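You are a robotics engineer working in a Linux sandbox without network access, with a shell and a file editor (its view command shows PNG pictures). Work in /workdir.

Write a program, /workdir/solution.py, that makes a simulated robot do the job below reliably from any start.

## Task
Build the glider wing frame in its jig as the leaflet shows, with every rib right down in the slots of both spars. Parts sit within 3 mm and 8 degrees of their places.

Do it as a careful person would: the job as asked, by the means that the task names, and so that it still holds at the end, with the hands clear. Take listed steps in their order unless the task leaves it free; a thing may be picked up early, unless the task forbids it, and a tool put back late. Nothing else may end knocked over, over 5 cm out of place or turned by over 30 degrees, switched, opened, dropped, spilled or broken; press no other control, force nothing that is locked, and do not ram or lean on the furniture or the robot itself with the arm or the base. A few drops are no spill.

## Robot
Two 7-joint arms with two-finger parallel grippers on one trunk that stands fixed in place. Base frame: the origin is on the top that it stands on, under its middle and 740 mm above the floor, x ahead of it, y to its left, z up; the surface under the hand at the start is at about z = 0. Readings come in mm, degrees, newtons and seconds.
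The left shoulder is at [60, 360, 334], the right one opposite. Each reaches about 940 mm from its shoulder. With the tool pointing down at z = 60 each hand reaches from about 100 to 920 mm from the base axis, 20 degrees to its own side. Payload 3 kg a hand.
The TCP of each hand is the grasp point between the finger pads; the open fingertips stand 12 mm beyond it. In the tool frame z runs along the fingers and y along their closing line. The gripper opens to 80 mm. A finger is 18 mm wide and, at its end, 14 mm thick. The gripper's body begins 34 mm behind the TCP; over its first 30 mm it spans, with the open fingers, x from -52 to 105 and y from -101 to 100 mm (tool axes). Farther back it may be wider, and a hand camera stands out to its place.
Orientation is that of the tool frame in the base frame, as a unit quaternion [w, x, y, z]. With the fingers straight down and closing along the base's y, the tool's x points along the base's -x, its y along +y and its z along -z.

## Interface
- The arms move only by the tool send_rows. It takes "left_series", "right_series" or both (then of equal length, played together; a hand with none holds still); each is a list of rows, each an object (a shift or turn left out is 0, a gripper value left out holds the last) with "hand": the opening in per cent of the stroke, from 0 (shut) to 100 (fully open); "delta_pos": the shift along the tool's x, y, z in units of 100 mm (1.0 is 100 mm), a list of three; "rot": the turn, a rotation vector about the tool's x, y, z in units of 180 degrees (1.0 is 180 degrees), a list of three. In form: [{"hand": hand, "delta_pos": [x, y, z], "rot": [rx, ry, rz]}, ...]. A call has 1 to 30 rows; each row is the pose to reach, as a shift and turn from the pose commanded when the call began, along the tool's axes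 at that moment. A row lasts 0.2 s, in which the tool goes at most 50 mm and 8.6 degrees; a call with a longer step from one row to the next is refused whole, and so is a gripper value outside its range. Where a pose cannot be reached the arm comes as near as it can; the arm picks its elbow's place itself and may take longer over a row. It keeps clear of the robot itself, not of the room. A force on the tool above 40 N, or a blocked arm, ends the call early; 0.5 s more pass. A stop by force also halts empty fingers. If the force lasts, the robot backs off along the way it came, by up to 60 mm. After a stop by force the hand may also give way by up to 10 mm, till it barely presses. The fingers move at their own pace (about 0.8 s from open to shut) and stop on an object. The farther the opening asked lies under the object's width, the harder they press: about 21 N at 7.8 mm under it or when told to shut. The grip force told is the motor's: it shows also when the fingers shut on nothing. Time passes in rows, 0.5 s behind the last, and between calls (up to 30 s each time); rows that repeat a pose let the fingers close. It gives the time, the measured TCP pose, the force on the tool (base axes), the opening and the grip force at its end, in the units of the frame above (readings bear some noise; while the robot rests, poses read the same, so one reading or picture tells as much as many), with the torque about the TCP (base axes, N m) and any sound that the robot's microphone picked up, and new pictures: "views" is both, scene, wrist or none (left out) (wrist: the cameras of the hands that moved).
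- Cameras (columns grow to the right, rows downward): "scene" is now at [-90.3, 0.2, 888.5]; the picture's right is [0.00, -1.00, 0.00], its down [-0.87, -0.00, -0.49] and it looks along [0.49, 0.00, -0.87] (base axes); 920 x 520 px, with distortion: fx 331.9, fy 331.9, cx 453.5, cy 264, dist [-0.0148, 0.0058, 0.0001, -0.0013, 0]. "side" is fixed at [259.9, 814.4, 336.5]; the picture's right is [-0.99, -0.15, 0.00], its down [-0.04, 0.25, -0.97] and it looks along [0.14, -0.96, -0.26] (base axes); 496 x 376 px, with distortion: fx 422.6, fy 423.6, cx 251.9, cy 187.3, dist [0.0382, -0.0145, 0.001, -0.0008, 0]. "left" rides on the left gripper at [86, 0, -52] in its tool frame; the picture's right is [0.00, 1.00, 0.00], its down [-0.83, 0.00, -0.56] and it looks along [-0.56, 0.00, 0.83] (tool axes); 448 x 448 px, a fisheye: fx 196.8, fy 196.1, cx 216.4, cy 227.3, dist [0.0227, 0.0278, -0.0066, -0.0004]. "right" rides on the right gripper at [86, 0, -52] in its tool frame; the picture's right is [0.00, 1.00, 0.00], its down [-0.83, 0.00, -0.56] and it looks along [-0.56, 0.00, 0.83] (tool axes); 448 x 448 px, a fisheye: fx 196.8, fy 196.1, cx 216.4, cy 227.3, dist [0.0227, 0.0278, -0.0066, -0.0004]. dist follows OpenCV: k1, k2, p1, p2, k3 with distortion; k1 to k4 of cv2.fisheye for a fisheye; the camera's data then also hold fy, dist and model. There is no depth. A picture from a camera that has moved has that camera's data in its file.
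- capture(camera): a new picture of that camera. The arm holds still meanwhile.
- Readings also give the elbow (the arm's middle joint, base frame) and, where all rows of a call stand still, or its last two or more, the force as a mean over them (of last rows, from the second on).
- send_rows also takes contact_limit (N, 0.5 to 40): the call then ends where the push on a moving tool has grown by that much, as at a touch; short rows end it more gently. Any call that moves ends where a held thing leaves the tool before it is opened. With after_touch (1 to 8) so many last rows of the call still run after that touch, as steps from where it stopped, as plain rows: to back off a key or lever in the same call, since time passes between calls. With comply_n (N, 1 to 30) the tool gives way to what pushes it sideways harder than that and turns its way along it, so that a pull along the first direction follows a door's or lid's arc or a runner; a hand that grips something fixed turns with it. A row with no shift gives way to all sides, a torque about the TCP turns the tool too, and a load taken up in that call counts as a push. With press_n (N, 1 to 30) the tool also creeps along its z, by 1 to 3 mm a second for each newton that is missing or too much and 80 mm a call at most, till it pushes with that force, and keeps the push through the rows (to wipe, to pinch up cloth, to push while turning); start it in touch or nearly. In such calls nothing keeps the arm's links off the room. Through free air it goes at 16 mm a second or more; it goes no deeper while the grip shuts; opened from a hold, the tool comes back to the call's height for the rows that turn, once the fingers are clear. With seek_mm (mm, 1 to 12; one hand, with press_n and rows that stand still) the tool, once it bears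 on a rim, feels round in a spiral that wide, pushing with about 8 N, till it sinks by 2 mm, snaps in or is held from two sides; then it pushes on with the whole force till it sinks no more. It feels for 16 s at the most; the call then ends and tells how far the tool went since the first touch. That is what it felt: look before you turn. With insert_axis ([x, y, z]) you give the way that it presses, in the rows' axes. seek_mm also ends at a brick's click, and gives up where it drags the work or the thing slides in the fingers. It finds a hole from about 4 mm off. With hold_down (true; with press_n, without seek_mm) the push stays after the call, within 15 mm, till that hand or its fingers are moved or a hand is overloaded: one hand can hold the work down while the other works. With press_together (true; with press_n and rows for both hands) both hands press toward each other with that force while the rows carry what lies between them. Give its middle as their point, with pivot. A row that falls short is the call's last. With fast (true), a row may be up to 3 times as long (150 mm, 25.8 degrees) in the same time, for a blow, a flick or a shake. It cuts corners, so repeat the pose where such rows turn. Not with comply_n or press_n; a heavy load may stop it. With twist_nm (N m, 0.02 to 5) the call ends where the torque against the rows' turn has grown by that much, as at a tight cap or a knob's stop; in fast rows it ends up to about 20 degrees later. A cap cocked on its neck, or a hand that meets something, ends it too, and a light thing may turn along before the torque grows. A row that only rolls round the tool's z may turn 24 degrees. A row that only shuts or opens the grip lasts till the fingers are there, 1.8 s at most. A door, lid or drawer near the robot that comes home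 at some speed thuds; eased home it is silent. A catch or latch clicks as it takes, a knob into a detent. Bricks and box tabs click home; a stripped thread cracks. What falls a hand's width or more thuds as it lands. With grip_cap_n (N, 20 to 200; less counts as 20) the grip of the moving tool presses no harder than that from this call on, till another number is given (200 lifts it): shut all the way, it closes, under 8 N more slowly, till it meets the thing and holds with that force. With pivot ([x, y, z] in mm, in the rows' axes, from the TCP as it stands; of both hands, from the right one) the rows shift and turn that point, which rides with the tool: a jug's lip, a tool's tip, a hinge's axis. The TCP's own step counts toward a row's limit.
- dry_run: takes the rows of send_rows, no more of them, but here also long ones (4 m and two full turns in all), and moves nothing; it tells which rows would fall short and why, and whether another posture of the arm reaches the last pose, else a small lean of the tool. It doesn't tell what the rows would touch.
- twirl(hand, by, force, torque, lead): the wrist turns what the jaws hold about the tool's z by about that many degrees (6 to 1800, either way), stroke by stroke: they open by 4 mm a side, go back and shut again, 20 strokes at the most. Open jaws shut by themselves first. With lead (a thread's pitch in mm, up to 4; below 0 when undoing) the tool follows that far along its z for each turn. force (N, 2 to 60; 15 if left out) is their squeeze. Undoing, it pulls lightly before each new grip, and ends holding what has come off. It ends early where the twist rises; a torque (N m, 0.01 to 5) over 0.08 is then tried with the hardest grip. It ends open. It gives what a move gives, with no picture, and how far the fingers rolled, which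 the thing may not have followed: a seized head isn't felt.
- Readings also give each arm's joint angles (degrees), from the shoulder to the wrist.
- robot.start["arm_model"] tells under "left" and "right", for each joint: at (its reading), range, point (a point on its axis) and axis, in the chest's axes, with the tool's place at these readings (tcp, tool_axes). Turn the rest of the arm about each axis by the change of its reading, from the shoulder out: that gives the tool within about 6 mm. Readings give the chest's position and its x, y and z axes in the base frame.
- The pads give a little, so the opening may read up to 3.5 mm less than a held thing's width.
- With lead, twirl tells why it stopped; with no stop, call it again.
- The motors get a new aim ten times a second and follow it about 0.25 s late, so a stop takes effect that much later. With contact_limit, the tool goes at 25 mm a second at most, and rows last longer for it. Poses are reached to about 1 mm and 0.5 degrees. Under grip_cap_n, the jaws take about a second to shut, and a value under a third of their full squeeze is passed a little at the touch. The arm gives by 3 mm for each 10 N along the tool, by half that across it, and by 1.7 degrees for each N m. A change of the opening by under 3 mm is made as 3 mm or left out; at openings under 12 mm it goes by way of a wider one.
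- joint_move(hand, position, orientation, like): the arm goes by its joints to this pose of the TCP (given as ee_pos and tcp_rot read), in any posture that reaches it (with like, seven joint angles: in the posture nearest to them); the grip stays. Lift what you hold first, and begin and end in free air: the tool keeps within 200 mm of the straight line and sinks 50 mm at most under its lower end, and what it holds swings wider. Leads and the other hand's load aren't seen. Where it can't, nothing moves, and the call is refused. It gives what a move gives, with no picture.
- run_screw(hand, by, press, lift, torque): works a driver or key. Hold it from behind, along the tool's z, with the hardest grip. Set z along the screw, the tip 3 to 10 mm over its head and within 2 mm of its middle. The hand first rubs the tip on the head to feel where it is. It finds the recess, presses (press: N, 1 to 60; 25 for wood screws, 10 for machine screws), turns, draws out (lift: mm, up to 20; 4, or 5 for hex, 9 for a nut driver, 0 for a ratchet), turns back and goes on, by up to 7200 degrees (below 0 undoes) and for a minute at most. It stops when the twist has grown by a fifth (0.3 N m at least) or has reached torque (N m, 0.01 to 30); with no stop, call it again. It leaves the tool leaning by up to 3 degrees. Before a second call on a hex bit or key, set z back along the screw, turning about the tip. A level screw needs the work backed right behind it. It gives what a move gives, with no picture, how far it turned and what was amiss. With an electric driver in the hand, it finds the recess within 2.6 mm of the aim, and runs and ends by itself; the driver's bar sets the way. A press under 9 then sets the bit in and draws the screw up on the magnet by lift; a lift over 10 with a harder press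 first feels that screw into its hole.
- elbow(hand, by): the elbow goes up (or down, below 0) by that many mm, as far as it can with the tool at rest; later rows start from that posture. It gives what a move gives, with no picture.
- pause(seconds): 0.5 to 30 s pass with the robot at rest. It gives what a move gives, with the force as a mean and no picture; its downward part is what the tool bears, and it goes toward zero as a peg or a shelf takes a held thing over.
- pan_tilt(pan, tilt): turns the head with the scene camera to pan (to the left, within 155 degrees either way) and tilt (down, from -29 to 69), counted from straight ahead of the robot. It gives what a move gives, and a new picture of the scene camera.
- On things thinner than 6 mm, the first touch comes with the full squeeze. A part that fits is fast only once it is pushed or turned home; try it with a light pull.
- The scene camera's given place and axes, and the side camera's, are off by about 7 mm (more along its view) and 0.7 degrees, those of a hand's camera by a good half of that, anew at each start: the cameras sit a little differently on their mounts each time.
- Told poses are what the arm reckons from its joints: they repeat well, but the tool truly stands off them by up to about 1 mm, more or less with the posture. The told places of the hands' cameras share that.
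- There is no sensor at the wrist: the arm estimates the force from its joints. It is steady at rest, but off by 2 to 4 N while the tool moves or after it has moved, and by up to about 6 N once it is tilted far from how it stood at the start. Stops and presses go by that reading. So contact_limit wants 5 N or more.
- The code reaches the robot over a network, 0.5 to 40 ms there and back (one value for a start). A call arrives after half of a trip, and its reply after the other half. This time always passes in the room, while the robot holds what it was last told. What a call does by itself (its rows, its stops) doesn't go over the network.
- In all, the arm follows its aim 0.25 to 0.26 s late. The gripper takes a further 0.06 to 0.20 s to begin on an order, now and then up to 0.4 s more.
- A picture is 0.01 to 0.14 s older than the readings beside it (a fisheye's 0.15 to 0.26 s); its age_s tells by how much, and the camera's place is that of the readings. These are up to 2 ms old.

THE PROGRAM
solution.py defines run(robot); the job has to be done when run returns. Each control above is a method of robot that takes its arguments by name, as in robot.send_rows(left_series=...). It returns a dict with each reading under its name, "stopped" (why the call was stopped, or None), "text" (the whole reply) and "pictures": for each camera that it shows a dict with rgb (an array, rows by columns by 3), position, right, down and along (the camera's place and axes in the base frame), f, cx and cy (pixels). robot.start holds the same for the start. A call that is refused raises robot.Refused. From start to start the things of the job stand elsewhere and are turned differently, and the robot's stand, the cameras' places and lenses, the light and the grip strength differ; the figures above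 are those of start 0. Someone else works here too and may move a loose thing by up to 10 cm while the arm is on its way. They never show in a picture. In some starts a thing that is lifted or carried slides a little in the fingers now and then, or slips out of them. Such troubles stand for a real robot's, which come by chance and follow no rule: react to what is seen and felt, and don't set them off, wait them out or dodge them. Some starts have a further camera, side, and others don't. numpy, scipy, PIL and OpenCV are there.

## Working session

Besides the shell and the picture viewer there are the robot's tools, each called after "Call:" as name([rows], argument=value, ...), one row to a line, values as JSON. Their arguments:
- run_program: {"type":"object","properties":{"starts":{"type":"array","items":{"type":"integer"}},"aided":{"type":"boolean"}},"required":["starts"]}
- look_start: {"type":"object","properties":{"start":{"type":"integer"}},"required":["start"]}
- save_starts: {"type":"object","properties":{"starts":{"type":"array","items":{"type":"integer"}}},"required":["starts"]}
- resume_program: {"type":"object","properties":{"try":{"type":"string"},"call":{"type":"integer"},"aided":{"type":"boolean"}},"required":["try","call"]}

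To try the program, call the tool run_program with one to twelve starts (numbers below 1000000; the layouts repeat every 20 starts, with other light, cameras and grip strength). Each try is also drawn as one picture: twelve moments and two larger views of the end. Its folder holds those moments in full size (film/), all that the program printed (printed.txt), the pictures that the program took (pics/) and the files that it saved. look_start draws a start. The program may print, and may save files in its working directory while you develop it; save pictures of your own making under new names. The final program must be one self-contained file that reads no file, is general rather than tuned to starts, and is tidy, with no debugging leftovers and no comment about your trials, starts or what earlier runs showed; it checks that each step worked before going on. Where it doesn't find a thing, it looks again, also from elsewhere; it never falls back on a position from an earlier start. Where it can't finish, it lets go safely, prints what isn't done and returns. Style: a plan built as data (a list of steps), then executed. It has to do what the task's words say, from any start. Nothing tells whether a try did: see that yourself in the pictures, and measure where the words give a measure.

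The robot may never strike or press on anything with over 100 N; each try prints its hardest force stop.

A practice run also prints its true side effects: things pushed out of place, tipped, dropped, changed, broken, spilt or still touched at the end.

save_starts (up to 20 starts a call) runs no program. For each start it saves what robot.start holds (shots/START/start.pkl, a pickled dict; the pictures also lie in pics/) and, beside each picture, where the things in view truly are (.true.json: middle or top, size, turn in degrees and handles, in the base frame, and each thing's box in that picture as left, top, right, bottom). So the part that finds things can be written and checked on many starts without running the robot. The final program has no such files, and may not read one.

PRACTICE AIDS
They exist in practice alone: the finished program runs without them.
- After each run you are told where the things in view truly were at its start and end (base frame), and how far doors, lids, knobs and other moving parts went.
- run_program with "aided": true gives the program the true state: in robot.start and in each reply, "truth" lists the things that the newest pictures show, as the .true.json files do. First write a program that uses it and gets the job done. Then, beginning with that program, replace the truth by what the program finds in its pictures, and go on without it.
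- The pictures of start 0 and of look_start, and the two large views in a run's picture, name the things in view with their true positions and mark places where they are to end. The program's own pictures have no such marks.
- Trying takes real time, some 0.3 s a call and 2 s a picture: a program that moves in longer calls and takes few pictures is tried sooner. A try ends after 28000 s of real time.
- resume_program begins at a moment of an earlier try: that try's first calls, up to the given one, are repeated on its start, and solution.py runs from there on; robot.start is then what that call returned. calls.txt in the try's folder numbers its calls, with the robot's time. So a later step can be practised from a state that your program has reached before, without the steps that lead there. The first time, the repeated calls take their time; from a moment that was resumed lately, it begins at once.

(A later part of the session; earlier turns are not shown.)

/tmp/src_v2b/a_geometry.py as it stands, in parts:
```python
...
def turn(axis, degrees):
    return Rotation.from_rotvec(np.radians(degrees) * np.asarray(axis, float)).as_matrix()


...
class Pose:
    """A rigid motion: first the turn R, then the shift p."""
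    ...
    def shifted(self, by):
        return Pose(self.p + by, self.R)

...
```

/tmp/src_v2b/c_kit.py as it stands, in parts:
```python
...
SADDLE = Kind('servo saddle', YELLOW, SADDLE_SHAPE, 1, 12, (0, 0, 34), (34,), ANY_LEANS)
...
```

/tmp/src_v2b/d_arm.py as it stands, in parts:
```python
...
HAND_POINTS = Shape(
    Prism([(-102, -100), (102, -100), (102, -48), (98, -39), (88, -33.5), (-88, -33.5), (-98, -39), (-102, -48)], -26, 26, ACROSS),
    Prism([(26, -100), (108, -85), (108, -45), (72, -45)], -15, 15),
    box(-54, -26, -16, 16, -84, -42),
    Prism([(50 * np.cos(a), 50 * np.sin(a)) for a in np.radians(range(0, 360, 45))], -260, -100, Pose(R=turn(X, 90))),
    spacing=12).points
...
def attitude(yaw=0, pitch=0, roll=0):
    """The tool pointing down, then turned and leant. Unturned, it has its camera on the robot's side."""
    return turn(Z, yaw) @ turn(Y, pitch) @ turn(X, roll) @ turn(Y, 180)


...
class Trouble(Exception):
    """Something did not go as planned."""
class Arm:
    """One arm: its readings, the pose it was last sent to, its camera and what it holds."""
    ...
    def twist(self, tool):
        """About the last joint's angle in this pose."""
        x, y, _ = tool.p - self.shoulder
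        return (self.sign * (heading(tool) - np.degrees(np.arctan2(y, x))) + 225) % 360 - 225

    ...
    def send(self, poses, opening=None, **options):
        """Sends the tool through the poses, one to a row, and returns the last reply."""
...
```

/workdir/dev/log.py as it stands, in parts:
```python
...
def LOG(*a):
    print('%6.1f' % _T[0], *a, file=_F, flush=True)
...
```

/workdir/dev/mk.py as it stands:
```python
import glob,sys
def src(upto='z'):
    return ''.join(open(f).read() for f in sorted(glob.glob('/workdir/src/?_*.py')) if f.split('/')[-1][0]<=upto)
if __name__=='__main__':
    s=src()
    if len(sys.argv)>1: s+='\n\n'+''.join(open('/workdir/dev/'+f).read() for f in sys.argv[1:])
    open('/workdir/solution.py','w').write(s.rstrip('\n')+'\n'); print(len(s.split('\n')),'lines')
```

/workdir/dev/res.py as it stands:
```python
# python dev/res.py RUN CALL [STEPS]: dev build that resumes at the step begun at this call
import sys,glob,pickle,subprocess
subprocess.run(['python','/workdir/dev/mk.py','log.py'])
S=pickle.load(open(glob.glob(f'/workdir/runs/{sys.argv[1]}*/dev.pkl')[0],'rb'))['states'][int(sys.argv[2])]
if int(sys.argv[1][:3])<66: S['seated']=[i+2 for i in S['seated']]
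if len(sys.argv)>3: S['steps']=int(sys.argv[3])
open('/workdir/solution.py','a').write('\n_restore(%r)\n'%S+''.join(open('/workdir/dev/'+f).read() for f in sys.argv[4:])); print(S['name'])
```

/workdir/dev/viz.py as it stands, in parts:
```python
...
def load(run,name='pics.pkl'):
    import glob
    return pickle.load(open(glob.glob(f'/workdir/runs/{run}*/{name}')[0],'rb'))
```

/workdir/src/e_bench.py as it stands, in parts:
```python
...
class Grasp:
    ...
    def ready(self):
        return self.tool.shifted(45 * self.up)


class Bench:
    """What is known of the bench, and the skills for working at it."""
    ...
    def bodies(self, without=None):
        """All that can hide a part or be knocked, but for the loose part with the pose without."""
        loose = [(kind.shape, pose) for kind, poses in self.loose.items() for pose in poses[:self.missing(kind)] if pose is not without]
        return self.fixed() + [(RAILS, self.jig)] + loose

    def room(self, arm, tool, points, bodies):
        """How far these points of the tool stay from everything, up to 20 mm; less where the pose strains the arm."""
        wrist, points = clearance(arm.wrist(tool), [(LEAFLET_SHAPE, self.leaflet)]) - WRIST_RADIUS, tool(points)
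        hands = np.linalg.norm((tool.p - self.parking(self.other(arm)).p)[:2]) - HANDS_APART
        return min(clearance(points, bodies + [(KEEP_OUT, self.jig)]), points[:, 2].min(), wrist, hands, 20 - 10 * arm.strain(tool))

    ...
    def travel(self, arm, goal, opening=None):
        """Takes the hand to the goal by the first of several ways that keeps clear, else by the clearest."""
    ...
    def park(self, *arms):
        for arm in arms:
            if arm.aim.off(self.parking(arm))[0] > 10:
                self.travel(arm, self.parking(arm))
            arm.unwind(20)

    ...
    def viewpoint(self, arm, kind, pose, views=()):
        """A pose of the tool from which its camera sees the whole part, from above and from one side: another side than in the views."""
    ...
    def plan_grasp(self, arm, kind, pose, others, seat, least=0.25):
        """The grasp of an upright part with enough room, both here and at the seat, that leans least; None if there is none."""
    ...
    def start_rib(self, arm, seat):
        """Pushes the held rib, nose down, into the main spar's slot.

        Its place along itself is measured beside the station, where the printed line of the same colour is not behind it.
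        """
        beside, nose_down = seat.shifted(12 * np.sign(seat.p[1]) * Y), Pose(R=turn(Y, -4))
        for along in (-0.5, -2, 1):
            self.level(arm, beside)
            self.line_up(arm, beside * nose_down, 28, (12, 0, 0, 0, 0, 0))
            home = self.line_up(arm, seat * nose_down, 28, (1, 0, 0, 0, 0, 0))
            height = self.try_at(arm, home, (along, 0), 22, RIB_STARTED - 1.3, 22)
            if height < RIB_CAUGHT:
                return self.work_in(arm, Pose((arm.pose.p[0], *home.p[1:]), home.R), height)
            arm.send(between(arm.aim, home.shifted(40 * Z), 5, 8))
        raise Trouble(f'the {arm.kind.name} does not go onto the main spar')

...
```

```bash
cd /workdir; sed -i 's/for along in (-0.5, -2, 1):/for along in (0, -1.5, 1.5):/' src/e_bench.py; grep -n "STEP" runs/086_start48/log.txt | tail -4; grep -n "def path" -B2 -A22 src/a_geometry.py; grep -n "def between" -A8 src/a_geometry.py; grep -n "^SADDLE\|^[A-Z_]* = Kind" -A2 src/c_kit.py | cut -c1-200; python - <<'E'
import pickle,glob
S=pickle.load(open(glob.glob('/workdir/shots/*/start.pkl')[0],'rb'))
print(S['arm_model']['right'])
E
```

```text
232: 735.3 STEP every rib right down call 555 cpu 45
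245: 891.4 STEP carbon tube into the notches call 682 cpu 46
262: 936.4 STEP servo saddle astride the rear spar call 712 cpu 50
284: 996.5 STEP hands clear call 752 cpu 57
198-
199-
200:def path(start, goals, pace, turn_pace):
201-    return [pose for a, b in zip((start, *goals), goals) for pose in between(a, b, pace, turn_pace)]
202-
203-
193:def between(start, end, pace, turn_pace):
194-    """Evenly spaced poses from start (left out) to end, at most pace and turn_pace apart."""
195-    step = start.to(end)
196-    count = int(np.ceil(max(*(start.off(end) / (pace, turn_pace)), 1)))
197-    return [start.nudged(step * (n + 1) / count) for n in range(count)]
198-
199-
200-def path(start, goals, pace, turn_pace):
201-    return [pose for a, b in zip((start, *goals), goals) for pose in between(a, b, pace, turn_pace)]
200:SADDLE_SHAPE = Shape(Prism([(-20, 0)] + slot(0, 5.8, 0, 15) + [(20, 0), (20, 17), (-20, 17)], -26, 26, ACROSS),
201-                     box(-10.5, 10.5, -6, 6, 17, 35), box(-15, 15, -6, 6, 17, 20), box(-14.5, 14.5, -2.5, 2.5, 38, 40))
202-
203:MAIN_SPAR = Kind('main spar', LIGHT_WOOD, spar_shape(20), 1, 5, (0, 0, 20), (22, 27, 16), ROLLS)
204:REAR_SPAR = Kind('rear spar', DARK_WOOD, spar_shape(14), 1, 5, (0, 0, 14), (22, 16), ROLLS)
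205-ORANGE_RIB = rib_kind('orange rib', ORANGE, 200, 31)
206-WHITE_RIB = rib_kind('white rib', WHITE, 180, 29)
--
208:TUBE = Kind('carbon tube', BLACK, Shape(box(-170, 170, -4, 4, 0, 8)), 1, 8, (0, 0, 15), (18, 14, 12), ROLLS)
209:SADDLE = Kind('servo saddle', YELLOW, SADDLE_SHAPE, 1, 12, (0, 0, 34), (34,), ANY_LEANS)
210-KINDS = [MAIN_SPAR, REAR_SPAR, ORANGE_RIB, WHITE_RIB, BLUE_RIB, TUBE, SADDLE]
211-
{'at': [5.61, 10.0, 2.66, 116.29, -0.6, 53.73, 8.63], 'range': [[-164.0, 164.0], [-99.0, 99.0], [-164.0, 164.0], [6.0, 174.0], [-164.0, 164.0], [-33.0, 179.0], [-209.0, 119.0]], 'point': [[60.0, -360.0, 0.0], [60.0, -360.0, 0.0], [114.6, -354.6, 311.2], [195.0, -342.9, 296.9], [549.5, -290.3, 136.2], [549.5, -290.3, 136.2], [636.5, -277.3, 29.2]], 'axis': [[0.0, 0.0, 1.0], [-0.0978, 0.9952, 0.0], [0.1727, 0.017, 0.9848], [-0.1431, 0.9897, 0.008], [0.7972, 0.1201, -0.5917], [-0.1493, 0.9888, -0.0005], [-0.0001, -0.0005, -1.0]], 'slides': [False, False, False, False, False, False, False], 'tcp': [636.5, -277.3, -70.8], 'tool_axes': [[-1.0, 0.0007, 0.0001], [0.0007, 1.0, -0.0005], [-0.0001, -0.0005, -1.0]]}
```

```bash
cd /workdir; cat > dev/o_elbow.py <<'E'

ATTEMPTS = 1
def _out(j):
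    a, b, c = np.radians(j[:3])
    R = Rotation.from_euler('ZYZ', [a, b, c]).as_matrix()
    return -(R @ (82.5, 0, 316))[1]
def _stress(b, **k):
    arm = b.right; rng = np.random.default_rng(SEED); send = Arm.send; st = dict(worst=0, stages=0, rows=0, unw=0, at=None)
    def one(self, poses, opening=None, **o):
        st['stages'] += 1
        for p in poses:
            j0 = np.array(self.joints); r = send(self, [p], opening, **o); j1 = np.array(self.joints); st['rows'] += 1
            w = max(_out(j0 + t * (j1 - j0)) for t in np.linspace(0, 1, 11))
            if self is arm and w > st['worst']: st['worst'], st['at'] = w, (b.robot.n, j0[:3].tolist(), j1[:3].tolist(), self.elbow_out)
            if r['stopped']: break
            if self is arm and self.elbow_out > 70: raise Trouble('elbow out')
        return r
    Arm.send = one
    b.park(*b.arms)
    for n in range(COUNT):
        pose = Pose((rng.uniform(560, 690), rng.uniform(-410, -340), 0), turn(Z, rng.uniform(0, 180)))
        far, yaw, again = rng.uniform() < 0.6, rng.choice([0, 90, -90, 180]), rng.uniform() < 0.5
        b.loose[SADDLE] = [pose]; st.update(worst=0, stages=0, rows=0); n0 = b.robot.n; tw = []
        try:
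            goal = b.viewpoint(arm, SADDLE, pose)
            if far:
                options = [Pose(pose.p + (-20, -20, 100), attitude(pose.yaw + y, p)) for y in range(0, 360, 45) for p in (0, 14, -14)]
                options = [t for t in options if b.room(arm, t, HAND_POINTS, b.bodies()) > 10 and abs(arm.twist(t)) > 100]
                goal = options[rng.integers(1000) % len(options)] if options else goal
            b.travel(arm, goal, 34); tw.append(round(arm.twist(goal)))
            g = b.plan_grasp(arm, SADDLE, pose, b.bodies(without=pose), None)
            if g:
                goal = g.ready.shifted(30 * Z); b.travel(arm, goal); tw.append(round(arm.twist(goal)))
            if again: b.travel(arm, b.jig * Pose((62, 0, 110), attitude(90 if yaw > 0 else -90)))
            b.park(arm)
        except Trouble as t:
            b.park(arm)
        LOG('CASE', n, tw, 'worst %.0f' % st['worst'], 'stages', st['stages'], 'rows', st['rows'], 'unwinds', b.robot.n - n0 - st['rows'], st['at'])
Bench.lay = _stress
SEED, COUNT = 1, 24
E
python dev/res.py 086_start48 712 1 o_elbow.py
```

```text
1867 lines
servo saddle astride the rear spar
```

Call:
resume_program(try="086_start48", call=712, aided=true)

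```text
start 48: the program ran to its end; ended at 1048 s after 123 calls; force stops 0; side effects: blind2 slat17 is still touched; picture: runs/093_start48/film.png
truly, at the start (base frame, mm): main spar middle [521.0, -105.0, 20.0], turned -90.0 degrees; rear spar middle [485.0, -105.0, 17.0], turned -90.0 degrees; wing rib middle [367.0, 240.0, 22.0], turned -90.0 degrees; wing rib middle [375.0, 195.0, 24.0], turned -90.0 degrees; wing rib middle [371.0, 150.0, 23.0], turned -90.0 degrees; wing rib middle [371.0, -360.0, 23.0], turned -90.0 degrees; wing rib middle [367.0, -405.0, 22.0], turned -90.0 degrees; wing rib middle [375.0, -450.0, 24.0], turned -90.0 degrees; carbon tube middle [449.0, -105.0, 14.0], turned -90.0 degrees; servo saddle middle [624.0, -374.0, 20.0], turned -41.0 degrees; balsa carton middle [500.0, 370.0, 30.0], turned 0.0 degrees; leaflet middle [637.0, -94.0, 133.0], turned -91.0 degrees; film carton middle [500.0, -580.0, 30.0], turned -180.0 degrees
truly, at the end (base frame, mm): main spar middle [255.0, -105.0, 19.0], turned -90.0 degrees; rear spar middle [317.0, -105.0, 16.0], turned -90.0 degrees; wing rib middle [287.0, -255.0, 23.0], turned -90.0 degrees; wing rib middle [295.0, -135.0, 25.0], turned -90.0 degrees; wing rib middle [291.0, -195.0, 24.0], turned -90.0 degrees; wing rib middle [291.0, -15.0, 24.0], turned -90.0 degrees; wing rib middle [287.0, 45.0, 23.0], turned -90.0 degrees; wing rib middle [295.0, -75.0, 25.0], turned -90.0 degrees; carbon tube middle [278.0, -105.0, 32.0], turned -90.0 degrees; servo saddle middle [624.0, -374.0, 20.0], turned -41.0 degrees; film carton middle [500.0, -580.0, 30.0], turned -180.0 degrees; balsa carton middle [500.0, 370.0, 30.0], turned 0.0 degrees; leaflet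 middle [649.0, 47.0, 133.0], turned -100.0 degrees; clip-in motor middle [524.0, 616.0, 35.0], turned -90.0 degrees
servo saddle astride the rear spar: elbow out
Not done: servo saddle astride the rear spar
```

```bash
cd /workdir; d=$(ls -d runs/* | tail -1); grep -vE "refine|lines|stock|grasp|leaflet " $d/log.txt | cut -c1-220
```

```text
   0.0 STEP servo saddle astride the rear spar call 0 cpu 1
 978.6 CASE 0 [13] worst 16 stages 6 rows 32 unwinds 3 (17, [-0.3, 33.8, -8.3], [-1.0, 43.2, -7.8], np.float64(16.100000000000023))
1002.7 CASE 1 [-103, -101] worst 20 stages 7 rows 30 unwinds 0 (76, [6.4, -6.4, -16.3], [5.6, -8.6, -16.2], np.float64(20.100000000000023))
1046.9    ## call 121 stopped in row 1 (right hand): the arm was blocked (forearm on something outside); the commanded pose is now the measured one ['the right forearm leant on something, up to 131 N']
1046.9 TROUBLE the right hand did not arrive (stopped in row 1 (right hand): the arm was blocked (forearm on something outside); the commanded pose is now the measured one)
1047.7    ## call 122 None ['the right forearm leant on something, up to 6 N']
1048.4    ## call 123 None ['the right forearm leant on something, up to 5 N']
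1048.4 TROUBLE elbow out
1048.4 END cpu 6
```

```bash
cd /workdir; awk '$1>=76' runs/093_start48/trace.txt | cut -c1-200; sed -n '/^78/,$p' runs/093_start48/calls.txt | grep -v send_rows | tail
```

```text
76 right 1002.7 [517.7, -446.4, 259.4] [-0.002, 0.002, 1.0, 0.002] elbow [93.0, -380.1, 658.0] [5.6, -8.6, -16.2, 139.7, -3.0, 48.9, -8.2] [1.0, -1.0, 0.7] 34.0
77 right 1004.0 [517.9, -446.5, 259.4] [-0.002, 0.001, 1.0, 0.002] elbow [93.0, -380.1, 658.0] [5.6, -8.6, -16.2, 139.6, -3.0, 48.9, -8.3] [1.1, -0.8, 0.9] 34.0
78 right 1004.7 [487.7, -447.0, 259.2] [0.001, 0.002, 1.0, 0.001] elbow [61.8, -388.0, 658.9] [8.1, -14.2, -19.7, 145.1, -6.1, 48.4, -6.7] [0.9, -2.6, 1.8] 34.0
79 right 1005.4 [458.0, -446.6, 259.0] [0.001, 0.002, 1.0, 0.001] elbow [30.9, -390.9, 657.9] [6.7, -19.6, -19.2, 150.2, -8.3, 48.7, -5.8] [1.2, 1.2, 0.7] 34.0
80 right 1006.2 [427.9, -447.1, 258.7] [0.001, 0.002, 1.0, 0.001] elbow [-1.9, -391.9, 652.9] [4.9, -25.3, -18.8, 155.1, -10.3, 49.4, -5.3] [1.0, 1.0, 0.1] 34.0
81 right 1007.2 [427.9, -446.6, 258.7] [0.0, 0.002, 1.0, 0.002] elbow [4.9, -363.1, 655.9] [-7.0, -24.2, -6.5, 155.1, -3.3, 49.0, -10.5] [0.8, -0.4, 0.1] 34.0
82 right 1008.0 [427.8, -443.6, 253.3] [0.0, -0.063, 0.998, 0.001] elbow [6.0, -366.0, 656.0] [-5.5, -23.8, -7.6, 155.7, -3.9, 48.1, -17.0] [0.2, -0.6, 2.3] 34.0
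83 right 1008.7 [428.3, -441.0, 248.1] [0.0, -0.122, 0.993, 0.002] elbow [10.1, -368.8, 657.1] [-4.2, -23.2, -8.6, 156.0, -4.4, 47.1, -23.1] [0.3, -1.5, 0.9] 34.0
84 right 1009.4 [428.4, -437.8, 243.1] [0.0, -0.187, 0.982, 0.001] elbow [12.1, -371.9, 657.0] [-2.7, -22.8, -9.7, 156.5, -5.1, 46.2, -29.6] [0.7, -1.9, 0.6] 34.0
85 right 1010.1 [428.4, -434.8, 237.6] [0.0, -0.246, 0.969, 0.001] elbow [13.8, -374.1, 657.0] [-1.4, -22.4, -10.7, 157.0, -5.6, 45.2, -35.8] [0.9, -1.1, 1.4] 34.0
86 right 1010.8 [427.6, -432.4, 232.0] [0.001, -0.307, 0.952, 0.001] elbow [16.9, -377.0, 656.9] [0.0, -21.9, -11.9, 157.5, -6.2, 44.2, -42.4] [0.6, -1.9, 2.6] 34.0
87 right 1011.5 [428.1, -430.2, 227.0] [0.0, -0.367, 0.93, 0.001] elbow [20.9, -378.9, 658.0] [1.4, -21.3, -12.9, 157.7, -6.7, 43.4, -48.9] [1.1, -1.5, 3.6] 34.0
88 right 1012.3 [428.2, -427.0, 221.7] [0.0, -0.422, 0.907, 0.0] elbow [24.2, -381.9, 657.9] [2.7, -20.8, -13.9, 158.2, -7.2, 42.3, -54.9] [0.6, 0.1, 2.0] 34.0
89 right 1013.0 [428.2, -424.0, 216.5] [0.001, -0.479, 0.878, 0.0] elbow [27.0, -383.8, 658.0] [4.1, -20.2, -15.0, 158.6, -7.7, 41.2, -61.5] [1.2, -2.4, 1.1] 34.0
90 right 1013.7 [427.9, -420.6, 211.1] [0.001, -0.532, 0.847, 0.001] elbow [31.1, -386.0, 658.0] [5.5, -19.7, -16.0, 159.0, -8.2, 40.2, -67.7] [0.3, -1.8, 1.7] 34.0
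91 right 1014.4 [428.5, -418.7, 205.9] [0.0, -0.585, 0.811, 0.0] elbow [34.9, -388.1, 659.0] [6.8, -18.9, -17.2, 159.2, -8.7, 39.2, -74.3] [-0.1, -1.4, 1.1] 34.0
92 right 1015.5 [428.4, -418.7, 205.7] [0.001, -0.584, 0.812, 0.0] elbow [38.9, -365.9, 660.1] [-4.2, -18.2, -5.2, 159.3, -2.5, 38.9, -78.7] [-1.6, -1.5, 0.9] 34.0
93 right 1016.2 [428.1, -415.5, 200.0] [0.0, -0.636, 0.772, 0.0] elbow [43.0, -367.8, 659.9] [-2.8, -17.5, -6.3, 159.7, -3.1, 37.8, -85.3] [0.2, -2.1, 2.2] 34.0
94 right 1016.9 [428.5, -412.9, 194.4] [-0.001, -0.681, 0.733, 0.001] elbow [48.1, -370.1, 659.9] [-1.4, -16.6, -7.3, 159.9, -3.5, 36.7, -91.5] [-1.5, -0.8, 1.3] 34.0
95 right 1017.6 [428.3, -410.0, 189.7] [0.0, 0.727, -0.686, 0.0] elbow [50.9, -371.9, 659.9] [-0.1, -16.0, -8.3, 160.2, -4.0, 35.7, -98.2] [0.5, -1.7, 1.2] 34.0
96 right 1018.4 [427.6, -407.9, 184.8] [0.0, 0.767, -0.641, 0.009] elbow [53.1, -373.0, 659.9] [0.7, -15.8, -8.9, 161.1, -5.4, 33.7, -103.5] [1.8, -2.2, 1.1] 34.0
97 right 1019.1 [427.8, -405.0, 180.1] [-0.002, 0.803, -0.595, 0.018] elbow [54.9, -374.0, 659.9] [1.8, -15.3, -9.5, 162.0, -6.4, 31.4, -109.0] [-0.5, -1.1, 1.6] 34.0
98 right 1019.8 [427.8, -402.8, 174.5] [-0.004, 0.837, -0.546, 0.031] elbow [57.9, -375.0, 660.0] [2.6, -14.8, -10.3, 163.1, -7.9, 28.4, -114.4] [-0.3, -1.8, 0.9] 34.0
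99 right 1020.5 [428.3, -399.7, 169.8] [-0.003, 0.868, -0.494, 0.039] elbow [62.0, -376.2, 660.0] [3.6, -14.2, -10.9, 163.8, -9.2, 26.3, -119.7] [0.0, -2.5, 1.1] 34.0
100 right 1021.2 [428.5, -397.6, 164.8] [-0.005, 0.896, -0.442, 0.046] elbow [65.8, -377.0, 660.1] [4.7, -13.4, -12.1, 164.5, -9.9, 23.7, -125.6] [0.2, -2.4, 1.2] 34.0
101 right 1022.0 [428.5, -394.6, 159.9] [-0.005, 0.92, -0.387, 0.056] elbow [70.0, -377.0, 660.0] [5.7, -12.8, -12.9, 165.3, -11.3, 21.2, -131.1] [-0.5, -1.2, 0.6] 34.0
102 right 1022.8 [428.8, -392.2, 155.1] [-0.006, 0.941, -0.332, 0.064] elbow [75.0, -379.0, 659.9] [7.0, -11.9, -14.2, 165.9, -11.9, 18.6, -137.3] [-1.0, -1.9, 0.4] 34.0
103 right 1023.5 [427.7, -390.0, 150.5] [-0.007, 0.959, -0.274, 0.076] elbow [78.9, -379.0, 658.9] [7.9, -11.3, -15.4, 167.0, -13.2, 15.5, -143.0] [-0.2, 0.3, 0.6] 34.0
104 right 1024.2 [429.0, -386.7, 145.3] [-0.007, 0.973, -0.215, 0.084] elbow [86.1, -379.8, 658.7] [9.7, -10.0, -17.0, 167.4, -13.3, 13.0, -149.5] [0.0, -2.1, 0.6] 34.0
105 right 1024.9 [428.9, -384.8, 140.0] [-0.007, 0.983, -0.158, 0.09] elbow [92.9, -381.1, 658.0] [11.7, -8.9, -19.0, 167.9, -13.0, 10.4, -156.5] [1.1, -0.3, -0.3] 34.0
106 right 1025.6 [429.0, -382.0, 134.5] [-0.009, 0.99, -0.097, 0.101] elbow [101.1, -380.9, 657.1] [14.7, -7.6, -21.7, 168.6, -11.7, 7.0, -164.5] [0.4, -1.5, 0.9] 34.0
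107 right 1026.3 [428.9, -379.3, 130.0] [-0.01, 0.993, -0.037, 0.108] elbow [106.9, -381.0, 657.2] [19.0, -6.6, -25.4, 169.1, -9.0, 4.7, -173.5] [-0.2, -2.5, 0.4] 34.0
108 right 1027.1 [428.4, -377.5, 124.8] [-0.009, 0.993, 0.023, 0.113] elbow [114.9, -381.2, 655.0] [25.4, -5.4, -30.8, 169.4, -4.6, 2.4, -183.7] [-1.1, 0.5, 0.3] 34.0
109 right 1027.8 [428.1, -374.3, 120.2] [-0.011, 0.989, 0.082, 0.12] elbow [122.0, -379.9, 654.1] [38.9, -4.6, -41.9, 169.7, 4.5, 0.3, -197.3] [1.5, -2.2, 2.6] 34.0
110 right 1029.8 [467.0, -374.4, 119.6] [-0.011, 0.99, 0.082, 0.119] elbow [147.9, -412.0, 644.1] [99.7, -7.0, -110.1, 161.6, -27.8, 3.5, -173.1] [-1.5, -1.9, 0.2] 34.0
111 right 1034.6 [467.2, -375.0, 119.9] [-0.009, 0.989, 0.084, 0.123] elbow [150.9, -363.1, 648.1] [-29.4, 1.8, 30.9, 162.3, 21.7, 2.4, -209.8] [1.2, -2.5, 2.4] 34.0
112 right 1035.4 [505.8, -374.3, 120.7] [-0.009, 0.989, 0.084, 0.121] elbow [173.2, -377.8, 639.9] [-25.1, 6.2, 22.9, 156.1, 4.1, 4.6, -196.3] [0.1, -1.4, 0.1] 34.0
113 right 1036.2 [544.6, -375.0, 120.0] [-0.01, 0.989, 0.084, 0.122] elbow [196.2, -386.0, 629.8] [-21.6, 10.8, 18.4, 149.1, -2.2, 7.0, -191.5] [-1.8, 0.5, 0.8] 34.0
114 right 1036.9 [583.5, -375.2, 120.2] [-0.009, 0.989, 0.084, 0.121] elbow [218.0, -391.1, 617.9] [-19.3, 15.3, 16.0, 141.7, -5.4, 10.1, -188.8] [-1.2, -0.6, 0.3] 34.0
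115 right 1038.2 [583.3, -375.3, 120.1] [-0.011, 0.989, 0.083, 0.122] elbow [219.4, -365.0, 619.0] [-2.7, 14.6, 2.0, 141.6, 12.3, 10.2, -202.3] [0.3, -0.9, -1.6] 34.0
116 right 1038.9 [582.8, -374.5, 100.5] [-0.011, 0.989, 0.084, 0.122] elbow [233.8, -371.0, 610.0] [-5.9, 17.7, 5.0, 141.3, 9.6, 7.2, -200.4] [0.6, -0.2, 0.0] 34.0
117 right 1040.5 [582.6, -375.6, 119.9] [-0.011, 0.989, 0.083, 0.122] elbow [219.0, -373.9, 619.0] [-8.8, 14.7, 7.2, 141.9, 6.2, 9.8, -197.7] [2.1, 1.0, -2.1] 34.0
118 right 1041.2 [544.3, -374.8, 120.3] [-0.011, 0.989, 0.083, 0.124] elbow [197.2, -373.1, 630.0] [-11.5, 10.3, 10.2, 149.1, 8.7, 6.8, -199.8] [-0.7, -0.9, -0.4] 34.0
119 right 1042.7 [506.0, -373.9, 119.9] [-0.011, 0.989, 0.083, 0.122] elbow [174.9, -369.0, 640.1] [-14.7, 6.1, 14.4, 155.8, 13.5, 4.5, -203.5] [1.0, -0.6, 0.7] 34.0
120 right 1043.9 [468.1, -374.1, 119.9] [-0.009, 0.989, 0.083, 0.122] elbow [151.1, -361.0, 648.0] [-22.3, 1.8, 24.1, 162.0, 22.2, 2.7, -209.9] [1.6, -0.3, 1.4] 34.0
121 right 1046.9 [467.9, -373.9, 120.1] [-0.006, 0.989, 0.083, 0.122] elbow [143.0, -459.1, 634.0] [-87.8, 14.3, 72.3, 157.8, -58.3, 9.0, -150.1] [-0.2, -2.5, -0.7] 34.0
122 right 1047.7 [468.7, -373.9, 120.2] [-0.006, 0.989, 0.083, 0.122] elbow [142.8, -460.1, 634.0] [-87.4, 14.4, 72.0, 157.7, -58.3, 9.1, -150.1] [-0.9, -2.8, -1.0] 34.0
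123 right 1048.4 [468.5, -373.7, 120.1] [-0.006, 0.989, 0.083, 0.122] elbow [142.8, -460.1, 634.0] [-87.5, 14.4, 72.0, 157.7, -58.2, 9.1, -150.1] [-1.2, -2.9, -0.9] 34.0
683 892.7 s joint_move
685 895.8 s joint_move
743 965.0 s joint_move
751 971.9 s joint_move
758 978.6 s joint_move
793 1007.2 s joint_move
804 1015.5 s joint_move
823 1034.6 s joint_move
827 1038.2 s joint_move
834 1047.7 s joint_move
```

View /workdir/runs/093_start48/film.png

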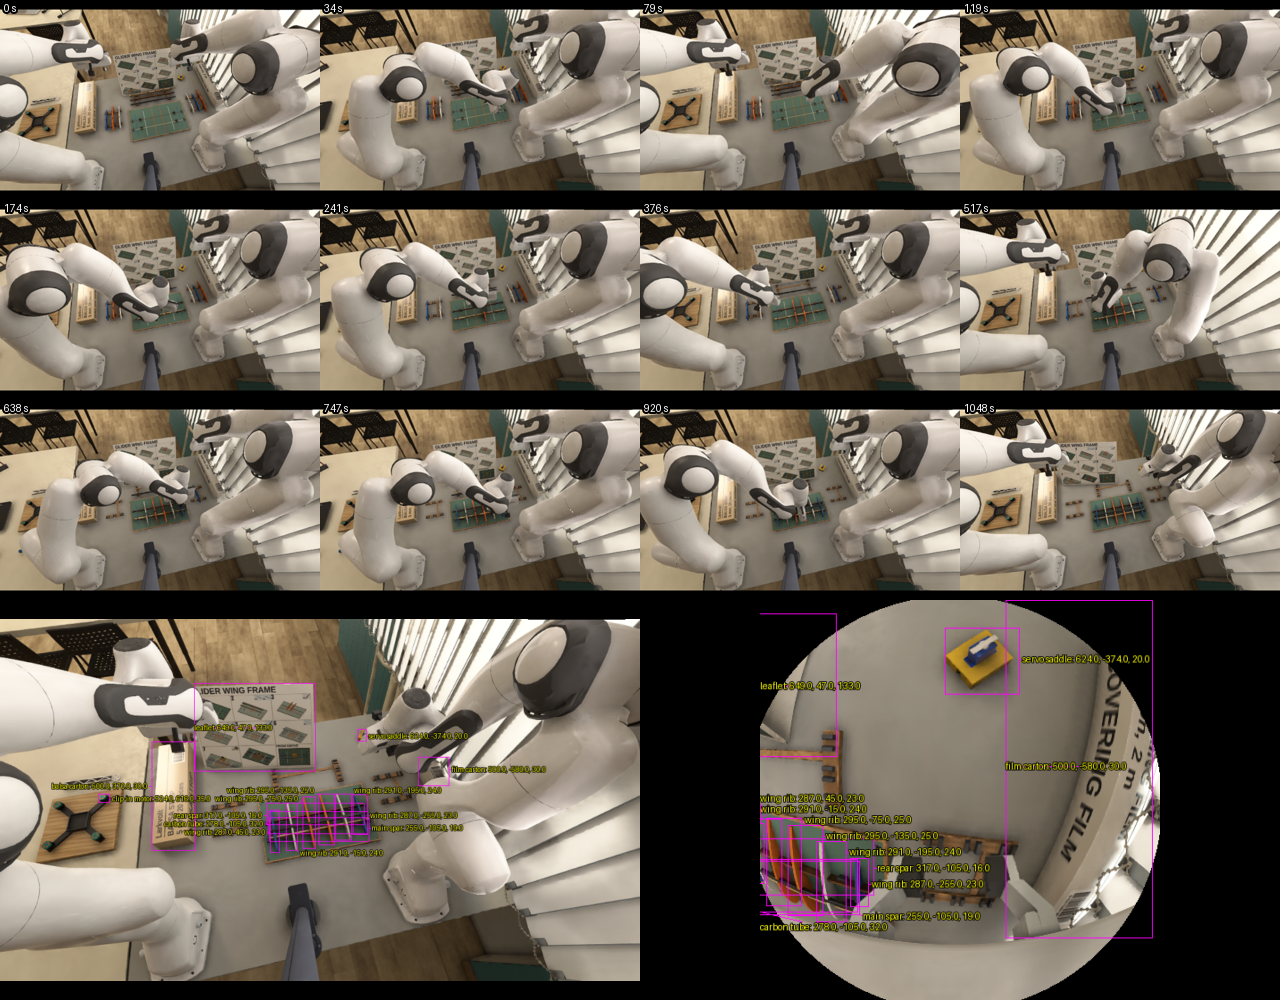

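```bash
cd /workdir; awk '$1<76' runs/093_start48/trace.txt | cut -c1-200; ls runs/093_start48/film
```

```text
1 left 937.2 [294.1, -75.2, 117.8] [-0.111, 0.002, 0.994, 0.001] elbow [194.9, 254.0, 611.8] [21.5, 18.8, 36.9, 133.9, -0.7, 38.0, 57.9] [-1.1, -2.0, -1.8] 12.9
2 left 938.1 [316.5, -44.4, 132.3] [-0.101, 0.001, 0.995, 0.001] elbow [178.0, 269.9, 625.0] [17.6, 13.9, 37.1, 136.9, 1.6, 38.9, 52.9] [-0.8, -0.7, -0.5] 12.9
3 left 938.9 [338.9, -13.2, 146.4] [-0.089, 0.003, 0.996, 0.002] elbow [159.8, 283.9, 635.1] [14.3, 9.2, 36.6, 139.3, 3.5, 40.0, 47.7] [-0.6, -1.1, -0.8] 12.9
4 left 939.6 [361.7, 17.6, 160.5] [-0.078, 0.003, 0.997, 0.0] elbow [143.2, 294.9, 642.9] [11.3, 4.9, 35.5, 141.2, 5.6, 41.2, 42.1] [-0.9, -1.0, 0.0] 12.9
5 left 940.5 [384.5, 48.7, 174.9] [-0.07, 0.003, 0.998, -0.001] elbow [127.9, 303.0, 648.0] [8.9, 1.3, 33.5, 142.3, 7.0, 42.7, 36.8] [-1.0, -1.3, -0.3] 12.9
6 left 941.2 [407.3, 79.5, 188.8] [-0.059, 0.003, 0.998, -0.001] elbow [116.2, 310.1, 652.1] [6.8, -1.7, 31.1, 143.0, 7.3, 44.0, 32.0] [-0.5, -2.0, 0.0] 12.9
7 left 941.9 [430.4, 109.7, 203.2] [-0.046, 0.003, 0.999, -0.001] elbow [107.1, 315.9, 653.9] [4.7, -4.0, 28.6, 143.0, 6.8, 45.2, 27.8] [-1.6, -1.9, -2.3] 12.9
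8 left 942.6 [452.3, 140.8, 217.9] [-0.033, 0.003, 0.999, 0.0] elbow [100.1, 322.1, 655.9] [2.8, -5.9, 26.0, 142.6, 6.1, 46.2, 23.8] [-0.5, -1.2, -1.0] 12.9
9 left 943.3 [475.6, 172.1, 231.4] [-0.025, 0.001, 1.0, -0.002] elbow [99.0, 327.0, 657.1] [0.6, -6.6, 23.3, 141.3, 5.3, 47.4, 20.0] [-0.9, -1.3, -1.5] 12.9
10 left 944.0 [497.5, 202.4, 245.3] [-0.012, 0.002, 1.0, 0.001] elbow [97.9, 330.9, 657.1] [-1.3, -7.0, 20.9, 139.8, 3.9, 48.2, 16.6] [-0.3, -1.9, -1.2] 12.9
11 left 944.8 [520.4, 233.8, 260.1] [0.003, 0.002, 1.0, 0.001] elbow [100.1, 336.0, 657.0] [-3.3, -7.0, 18.5, 137.8, 2.8, 48.6, 13.0] [-0.5, -0.9, -1.1] 12.9
12 right 947.3 [552.5, -443.6, 236.6] [-0.021, 0.029, 0.999, 0.002] elbow [143.0, -374.1, 650.0] [0.3, 0.3, -9.9, 132.9, -0.2, 49.3, -6.2] [-0.6, 0.1, -0.6] 34.0
13 right 948.0 [586.6, -442.0, 213.0] [-0.043, 0.056, 0.998, 0.006] elbow [189.0, -372.9, 633.9] [0.4, 8.8, -9.5, 125.3, 2.0, 51.0, -3.9] [1.4, -1.2, -0.2] 34.0
14 right 948.8 [619.9, -439.7, 189.2] [-0.06, 0.084, 0.995, 0.009] elbow [230.0, -372.0, 613.1] [0.4, 16.9, -9.0, 117.3, 4.2, 53.1, -1.5] [0.0, -1.8, 1.0] 34.0
15 right 949.5 [653.6, -438.2, 166.5] [-0.08, 0.109, 0.991, 0.01] elbow [268.0, -371.2, 584.9] [0.3, 25.2, -8.7, 107.9, 5.4, 56.6, 1.3] [1.3, -0.3, 2.8] 34.0
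16 right 950.3 [687.3, -437.2, 143.4] [-0.102, 0.138, 0.985, 0.014] elbow [302.9, -372.8, 550.9] [-0.3, 33.8, -8.3, 97.2, 7.1, 61.2, 4.2] [0.2, 0.7, 1.2] 34.0
17 right 951.1 [721.2, -434.0, 118.0] [-0.123, 0.164, 0.979, 0.019] elbow [336.1, -376.1, 508.2] [-1.0, 43.2, -7.8, 84.6, 8.6, 66.8, 7.2] [0.6, -0.8, 0.7] 34.0
18 right 953.0 [690.5, -408.2, 119.0] [-0.113, 0.211, 0.971, 0.019] elbow [313.9, -364.0, 538.9] [1.8, 36.6, -8.2, 96.3, 9.9, 60.4, 13.3] [2.1, -0.8, 1.6] 34.0
19 right 953.8 [659.6, -383.3, 118.6] [-0.103, 0.258, 0.96, 0.016] elbow [292.9, -353.0, 562.8] [4.8, 31.0, -8.7, 106.2, 10.7, 54.8, 19.9] [1.3, -0.4, 2.4] 34.0
20 right 954.6 [628.0, -358.0, 118.6] [-0.095, 0.306, 0.947, 0.014] elbow [271.1, -344.1, 583.0] [7.8, 25.9, -9.1, 115.1, 11.5, 49.8, 27.0] [0.6, -1.6, -0.2] 34.0
21 right 955.3 [596.8, -333.1, 118.8] [-0.088, 0.351, 0.932, 0.015] elbow [250.1, -337.0, 599.0] [10.7, 21.3, -9.1, 123.0, 12.4, 45.4, 33.9] [1.7, -3.7, -1.1] 34.0
22 right 956.0 [566.6, -308.0, 119.3] [-0.078, 0.397, 0.914, 0.014] elbow [228.9, -332.0, 611.8] [13.8, 17.0, -9.0, 130.1, 12.7, 40.9, 41.8] [2.7, -3.7, 0.0] 34.0
23 right 956.9 [534.6, -282.4, 118.4] [-0.068, 0.439, 0.896, 0.014] elbow [207.0, -327.9, 624.0] [17.1, 12.9, -8.6, 137.0, 13.0, 36.5, 49.9] [1.8, -4.1, 0.3] 34.0
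24 right 957.6 [503.5, -256.9, 118.0] [-0.056, 0.483, 0.874, 0.011] elbow [187.0, -324.2, 633.0] [20.6, 9.3, -8.0, 143.1, 12.1, 32.2, 60.0] [1.0, -1.5, 0.3] 34.0
25 right 958.3 [472.9, -232.1, 118.7] [-0.047, 0.522, 0.852, 0.01] elbow [168.0, -323.0, 639.9] [23.8, 5.9, -6.9, 148.4, 11.4, 29.0, 69.8] [0.6, -1.9, 0.1] 34.0
26 right 959.0 [441.7, -206.7, 118.8] [-0.037, 0.565, 0.824, 0.01] elbow [150.9, -322.1, 645.1] [27.0, 2.9, -5.2, 153.2, 10.2, 25.8, 81.3] [1.8, -2.7, 0.6] 34.0
27 right 959.7 [410.0, -180.9, 118.6] [-0.026, 0.602, 0.798, 0.005] elbow [134.9, -321.8, 650.0] [30.0, 0.3, -2.9, 157.0, 7.2, 23.7, 94.5] [-0.1, -1.9, -0.4] 34.0
28 right 960.4 [379.1, -155.5, 118.5] [-0.016, 0.64, 0.768, 0.002] elbow [122.0, -320.0, 651.9] [32.5, -1.6, 0.2, 159.9, 4.6, 22.1, 108.0] [0.3, -2.5, -0.2] 34.0
29 right 961.6 [348.0, -130.7, 118.7] [-0.008, 0.675, 0.738, 0.002] elbow [106.9, -314.9, 654.0] [21.5, -3.3, 17.8, 162.0, 5.4, 21.3, 119.2] [2.5, -1.8, 1.1] 34.0
30 right 963.1 [317.2, -105.6, 118.1] [0.001, 0.71, 0.705, 0.002] elbow [62.3, -278.1, 649.9] [-19.8, -9.7, 70.4, 162.4, 24.2, 22.4, 118.2] [0.2, -1.0, 1.5] 34.0
31 right 965.0 [316.6, -105.9, 119.0] [0.002, 0.708, 0.707, 0.002] elbow [-82.0, -168.9, 558.1] [-33.0, -44.7, 91.0, 157.3, 69.4, 48.3, 88.1] [-1.4, -1.0, 0.7] 34.0
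32 right 965.7 [331.4, -132.2, 130.0] [-0.002, 0.666, 0.746, 0.0] elbow [-68.8, -173.0, 568.8] [-34.1, -42.9, 86.6, 158.7, 66.2, 48.3, 78.4] [-0.5, 0.8, -0.2] 34.0
33 right 966.4 [347.9, -158.3, 140.9] [-0.001, 0.619, 0.785, 0.0] elbow [-56.2, -175.9, 578.0] [-35.7, -41.5, 82.4, 159.6, 62.6, 48.0, 68.5] [-0.6, -1.0, 0.5] 34.0
34 right 967.1 [363.6, -184.8, 151.8] [-0.001, 0.569, 0.822, 0.001] elbow [-45.0, -177.1, 582.9] [-37.6, -41.0, 78.5, 160.2, 59.5, 48.3, 58.3] [0.2, -0.3, -0.5] 34.0
35 right 967.8 [378.7, -211.1, 162.6] [-0.001, 0.52, 0.854, 0.0] elbow [-30.1, -180.9, 591.9] [-39.7, -39.4, 74.5, 160.2, 55.6, 48.0, 48.9] [0.0, -0.8, -0.6] 34.0
36 right 968.5 [393.9, -237.4, 173.5] [0.0, 0.467, 0.884, 0.0] elbow [-16.1, -184.1, 598.9] [-42.6, -38.2, 71.2, 159.7, 52.0, 48.1, 39.2] [0.7, -0.3, -0.5] 34.0
37 right 969.2 [409.5, -263.2, 184.2] [-0.001, 0.411, 0.912, 0.0] elbow [1.9, -192.0, 608.0] [-45.4, -36.0, 67.8, 158.7, 47.4, 47.8, 30.1] [0.7, 0.5, -0.5] 34.0
38 right 970.1 [425.4, -289.5, 195.0] [0.001, 0.356, 0.935, 0.0] elbow [18.0, -198.0, 615.1] [-48.8, -34.2, 65.2, 157.1, 43.5, 47.9, 21.3] [-1.2, 0.2, 0.4] 34.0
39 right 971.9 [425.2, -289.2, 195.1] [0.002, 0.357, 0.934, 0.0] elbow [39.0, -316.0, 656.9] [-13.8, -18.6, 27.1, 159.8, 13.7, 37.4, 43.1] [1.5, -1.8, 1.4] 34.0
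40 right 972.8 [440.4, -315.7, 205.4] [0.001, 0.298, 0.954, 0.001] elbow [45.9, -322.0, 658.0] [-15.1, -17.6, 23.3, 157.5, 11.0, 39.1, 33.2] [-0.4, 0.8, -1.6] 34.0
41 right 973.5 [455.7, -341.8, 216.3] [0.001, 0.242, 0.97, 0.001] elbow [52.9, -328.7, 659.0] [-16.3, -16.4, 19.8, 154.8, 8.6, 40.9, 24.2] [0.0, 1.0, 0.3] 34.0
42 right 975.0 [471.6, -366.9, 226.5] [0.001, 0.183, 0.983, 0.001] elbow [63.1, -336.0, 660.0] [-17.3, -14.8, 16.8, 151.6, 6.4, 42.5, 15.3] [0.4, -0.8, 0.4] 34.0
43 right 975.7 [486.8, -393.7, 237.7] [0.001, 0.123, 0.992, 0.002] elbow [73.0, -343.0, 660.0] [-18.2, -13.0, 13.8, 148.1, 4.7, 44.5, 6.1] [-1.5, -1.4, -0.8] 34.0
44 right 976.4 [502.9, -420.2, 248.3] [0.002, 0.061, 0.998, 0.002] elbow [84.1, -350.9, 660.1] [-19.0, -10.8, 11.2, 144.1, 3.2, 46.3, -3.1] [0.5, -0.1, 0.6] 34.0
45 right 977.1 [518.3, -445.6, 259.4] [-0.002, 0.002, 1.0, 0.003] elbow [97.1, -360.0, 657.9] [-19.7, -8.3, 9.0, 139.5, 2.0, 49.0, -11.9] [-0.2, -0.4, -1.2] 34.0
46 right 978.6 [518.3, -445.4, 259.7] [-0.003, 0.003, 1.0, 0.001] elbow [94.1, -375.9, 658.1] [1.8, -8.4, -12.3, 139.6, -2.3, 49.0, -8.5] [-0.1, -0.6, -0.4] 34.0
47 right 979.8 [527.5, -441.9, 248.1] [-0.002, -0.063, 0.998, 0.001] elbow [108.0, -375.9, 657.0] [2.5, -5.9, -12.5, 138.7, -1.7, 47.3, -15.8] [-0.8, -1.9, 1.4] 34.0
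48 right 980.5 [536.4, -439.4, 236.6] [-0.002, -0.122, 0.993, 0.001] elbow [123.1, -374.8, 654.0] [3.1, -3.4, -12.6, 137.8, -1.0, 45.7, -22.7] [-0.9, -2.8, 0.5] 34.0
49 right 981.3 [545.7, -435.8, 224.7] [-0.001, -0.181, 0.984, 0.001] elbow [137.1, -373.1, 651.0] [3.6, -0.8, -12.4, 136.8, -0.2, 44.1, -29.5] [-0.1, -1.8, 1.7] 34.0
50 right 982.0 [555.3, -432.8, 213.5] [-0.002, -0.245, 0.97, 0.001] elbow [152.0, -371.2, 647.1] [3.8, 1.9, -12.1, 135.4, 0.6, 43.0, -37.0] [-0.4, -0.8, 0.6] 34.0
51 right 982.7 [564.8, -429.6, 202.6] [-0.002, -0.302, 0.953, 0.001] elbow [165.9, -370.0, 642.9] [3.8, 4.4, -11.6, 134.2, 1.3, 41.7, -44.0] [-2.4, -2.7, 2.0] 34.0
52 right 983.4 [573.5, -427.0, 190.3] [-0.002, -0.359, 0.933, 0.001] elbow [180.0, -368.2, 638.1] [3.5, 7.1, -10.9, 132.8, 2.0, 40.5, -50.9] [-0.8, 0.3, 0.5] 34.0
53 right 984.1 [584.0, -423.6, 179.5] [-0.002, -0.416, 0.909, 0.0] elbow [193.9, -363.2, 632.0] [7.4, 9.8, -14.3, 131.2, 3.7, 39.5, -58.8] [-1.2, -0.6, 1.1] 34.0
54 right 984.8 [592.7, -420.2, 167.7] [-0.002, -0.47, 0.883, 0.0] elbow [207.1, -362.1, 625.9] [6.6, 12.3, -13.0, 129.8, 4.3, 38.5, -65.5] [0.2, -0.8, 1.6] 34.0
55 right 985.5 [602.1, -416.9, 156.9] [-0.001, -0.525, 0.851, 0.0] elbow [220.1, -361.0, 619.1] [5.7, 14.8, -11.6, 128.1, 4.7, 37.6, -72.7] [-1.1, -2.2, 0.6] 34.0
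56 right 986.3 [610.5, -414.5, 145.8] [-0.001, -0.579, 0.816, -0.001] elbow [231.1, -361.0, 611.9] [4.5, 17.1, -10.1, 126.6, 4.8, 36.7, -79.7] [0.0, -2.0, 0.6] 34.0
57 right 987.0 [620.8, -410.9, 133.9] [0.0, -0.627, 0.779, -0.001] elbow [244.3, -361.0, 604.0] [3.4, 19.8, -8.5, 124.6, 4.8, 35.8, -86.1] [-1.0, -1.6, 0.4] 34.0
58 right 987.7 [629.3, -407.9, 122.6] [0.0, -0.674, 0.739, -0.001] elbow [255.1, -362.3, 595.9] [2.2, 22.2, -6.9, 122.9, 4.4, 35.1, -92.5] [0.3, -2.0, 3.4] 34.0
59 right 988.6 [639.2, -404.4, 111.4] [0.001, 0.719, -0.695, 0.001] elbow [267.0, -364.0, 587.0] [0.9, 24.7, -5.2, 120.7, 3.7, 34.7, -98.8] [-0.4, -1.7, 1.4] 34.0
60 right 989.3 [647.7, -401.5, 100.0] [0.001, 0.761, -0.648, 0.0] elbow [276.9, -367.0, 578.0] [-0.3, 27.1, -3.6, 118.7, 2.8, 34.3, -105.0] [0.7, -0.9, 1.1] 34.0
61 right 990.9 [651.3, -392.9, 105.2] [-0.032, 0.76, -0.649, 0.027] elbow [270.9, -365.9, 582.9] [-0.8, 25.6, -2.4, 121.7, 4.4, 28.0, -105.7] [-0.2, -2.7, -0.8] 34.0
62 right 991.6 [654.2, -384.1, 109.0] [-0.066, 0.755, -0.65, 0.059] elbow [266.9, -366.1, 586.9] [-1.1, 24.6, -1.0, 125.0, 6.0, 20.4, -106.0] [-0.2, -0.4, 0.7] 34.0
63 right 992.3 [644.5, -388.4, 119.8] [-0.066, 0.715, -0.694, 0.052] elbow [254.9, -364.2, 596.0] [-0.1, 22.1, -2.5, 126.8, 7.0, 21.7, -100.3] [3.0, -0.6, 0.7] 34.0
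64 right 993.2 [635.3, -392.9, 130.5] [0.06, -0.67, 0.738, -0.05] elbow [243.9, -360.1, 603.9] [2.2, 19.8, -5.2, 128.3, 6.4, 23.2, -92.6] [0.9, -0.1, -1.1] 34.0
65 right 994.0 [625.6, -397.0, 141.0] [0.058, -0.623, 0.779, -0.047] elbow [233.0, -359.0, 611.2] [3.8, 17.4, -7.2, 130.0, 6.1, 24.4, -85.6] [0.4, -1.1, 0.6] 34.0
66 right 994.8 [615.4, -401.5, 152.1] [0.053, -0.575, 0.815, -0.042] elbow [221.0, -359.0, 617.9] [5.2, 14.9, -9.1, 131.5, 5.5, 26.2, -78.7] [1.8, -0.6, -0.3] 34.0
67 right 995.5 [605.8, -406.5, 162.1] [0.046, -0.523, 0.85, -0.039] elbow [209.0, -359.1, 624.9] [6.7, 12.7, -11.2, 132.7, 3.9, 28.0, -70.7] [2.6, -1.0, 0.0] 34.0
68 right 997.0 [596.8, -411.4, 173.5] [0.042, -0.472, 0.88, -0.036] elbow [197.1, -360.0, 630.8] [7.5, 10.2, -12.7, 133.9, 2.9, 30.0, -63.8] [0.1, -0.4, -1.0] 34.0
69 right 997.7 [586.0, -415.9, 184.0] [0.036, -0.415, 0.909, -0.031] elbow [182.9, -362.1, 636.2] [8.2, 7.7, -14.0, 135.1, 1.6, 32.1, -56.0] [0.9, 0.1, -1.0] 34.0
70 right 998.4 [576.3, -420.1, 194.4] [0.031, -0.36, 0.932, -0.028] elbow [171.0, -365.1, 641.2] [8.6, 5.3, -14.9, 136.1, 0.3, 34.0, -48.8] [1.9, -1.0, -0.5] 34.0
71 right 999.1 [566.3, -424.7, 205.6] [0.027, -0.298, 0.954, -0.023] elbow [156.9, -368.3, 646.0] [8.6, 2.8, -15.6, 137.0, -0.5, 36.4, -41.3] [1.3, -0.9, -0.2] 34.0
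72 right 999.8 [556.7, -429.3, 215.7] [0.023, -0.242, 0.97, -0.017] elbow [144.1, -371.1, 648.9] [8.3, 0.5, -16.1, 137.9, -1.2, 38.5, -34.8] [0.6, 1.1, -0.9] 34.0
73 right 1000.5 [546.6, -433.7, 226.3] [0.016, -0.179, 0.984, -0.011] elbow [131.9, -373.2, 651.9] [7.9, -1.8, -16.3, 138.4, -1.8, 41.2, -27.8] [3.0, 0.7, 0.7] 34.0
74 right 1001.2 [537.3, -437.9, 237.4] [0.013, -0.12, 0.993, -0.006] elbow [118.0, -375.9, 655.0] [7.2, -4.3, -16.5, 139.1, -2.2, 43.3, -21.4] [2.4, -0.3, 0.9] 34.0
75 right 1002.0 [527.7, -442.2, 247.9] [0.006, -0.057, 0.998, -0.005] elbow [106.1, -378.0, 657.0] [6.4, -6.4, -16.3, 139.4, -3.0, 46.0, -14.1] [0.8, -1.0, -1.5] 34.0
00_0s.png
01_34s.png
02_79s.png
03_119s.png
04_174s.png
05_241s.png
06_376s.png
07_517s.png
08_638s.png
09_747s.png
10_920s.png
11_1048s.png
```

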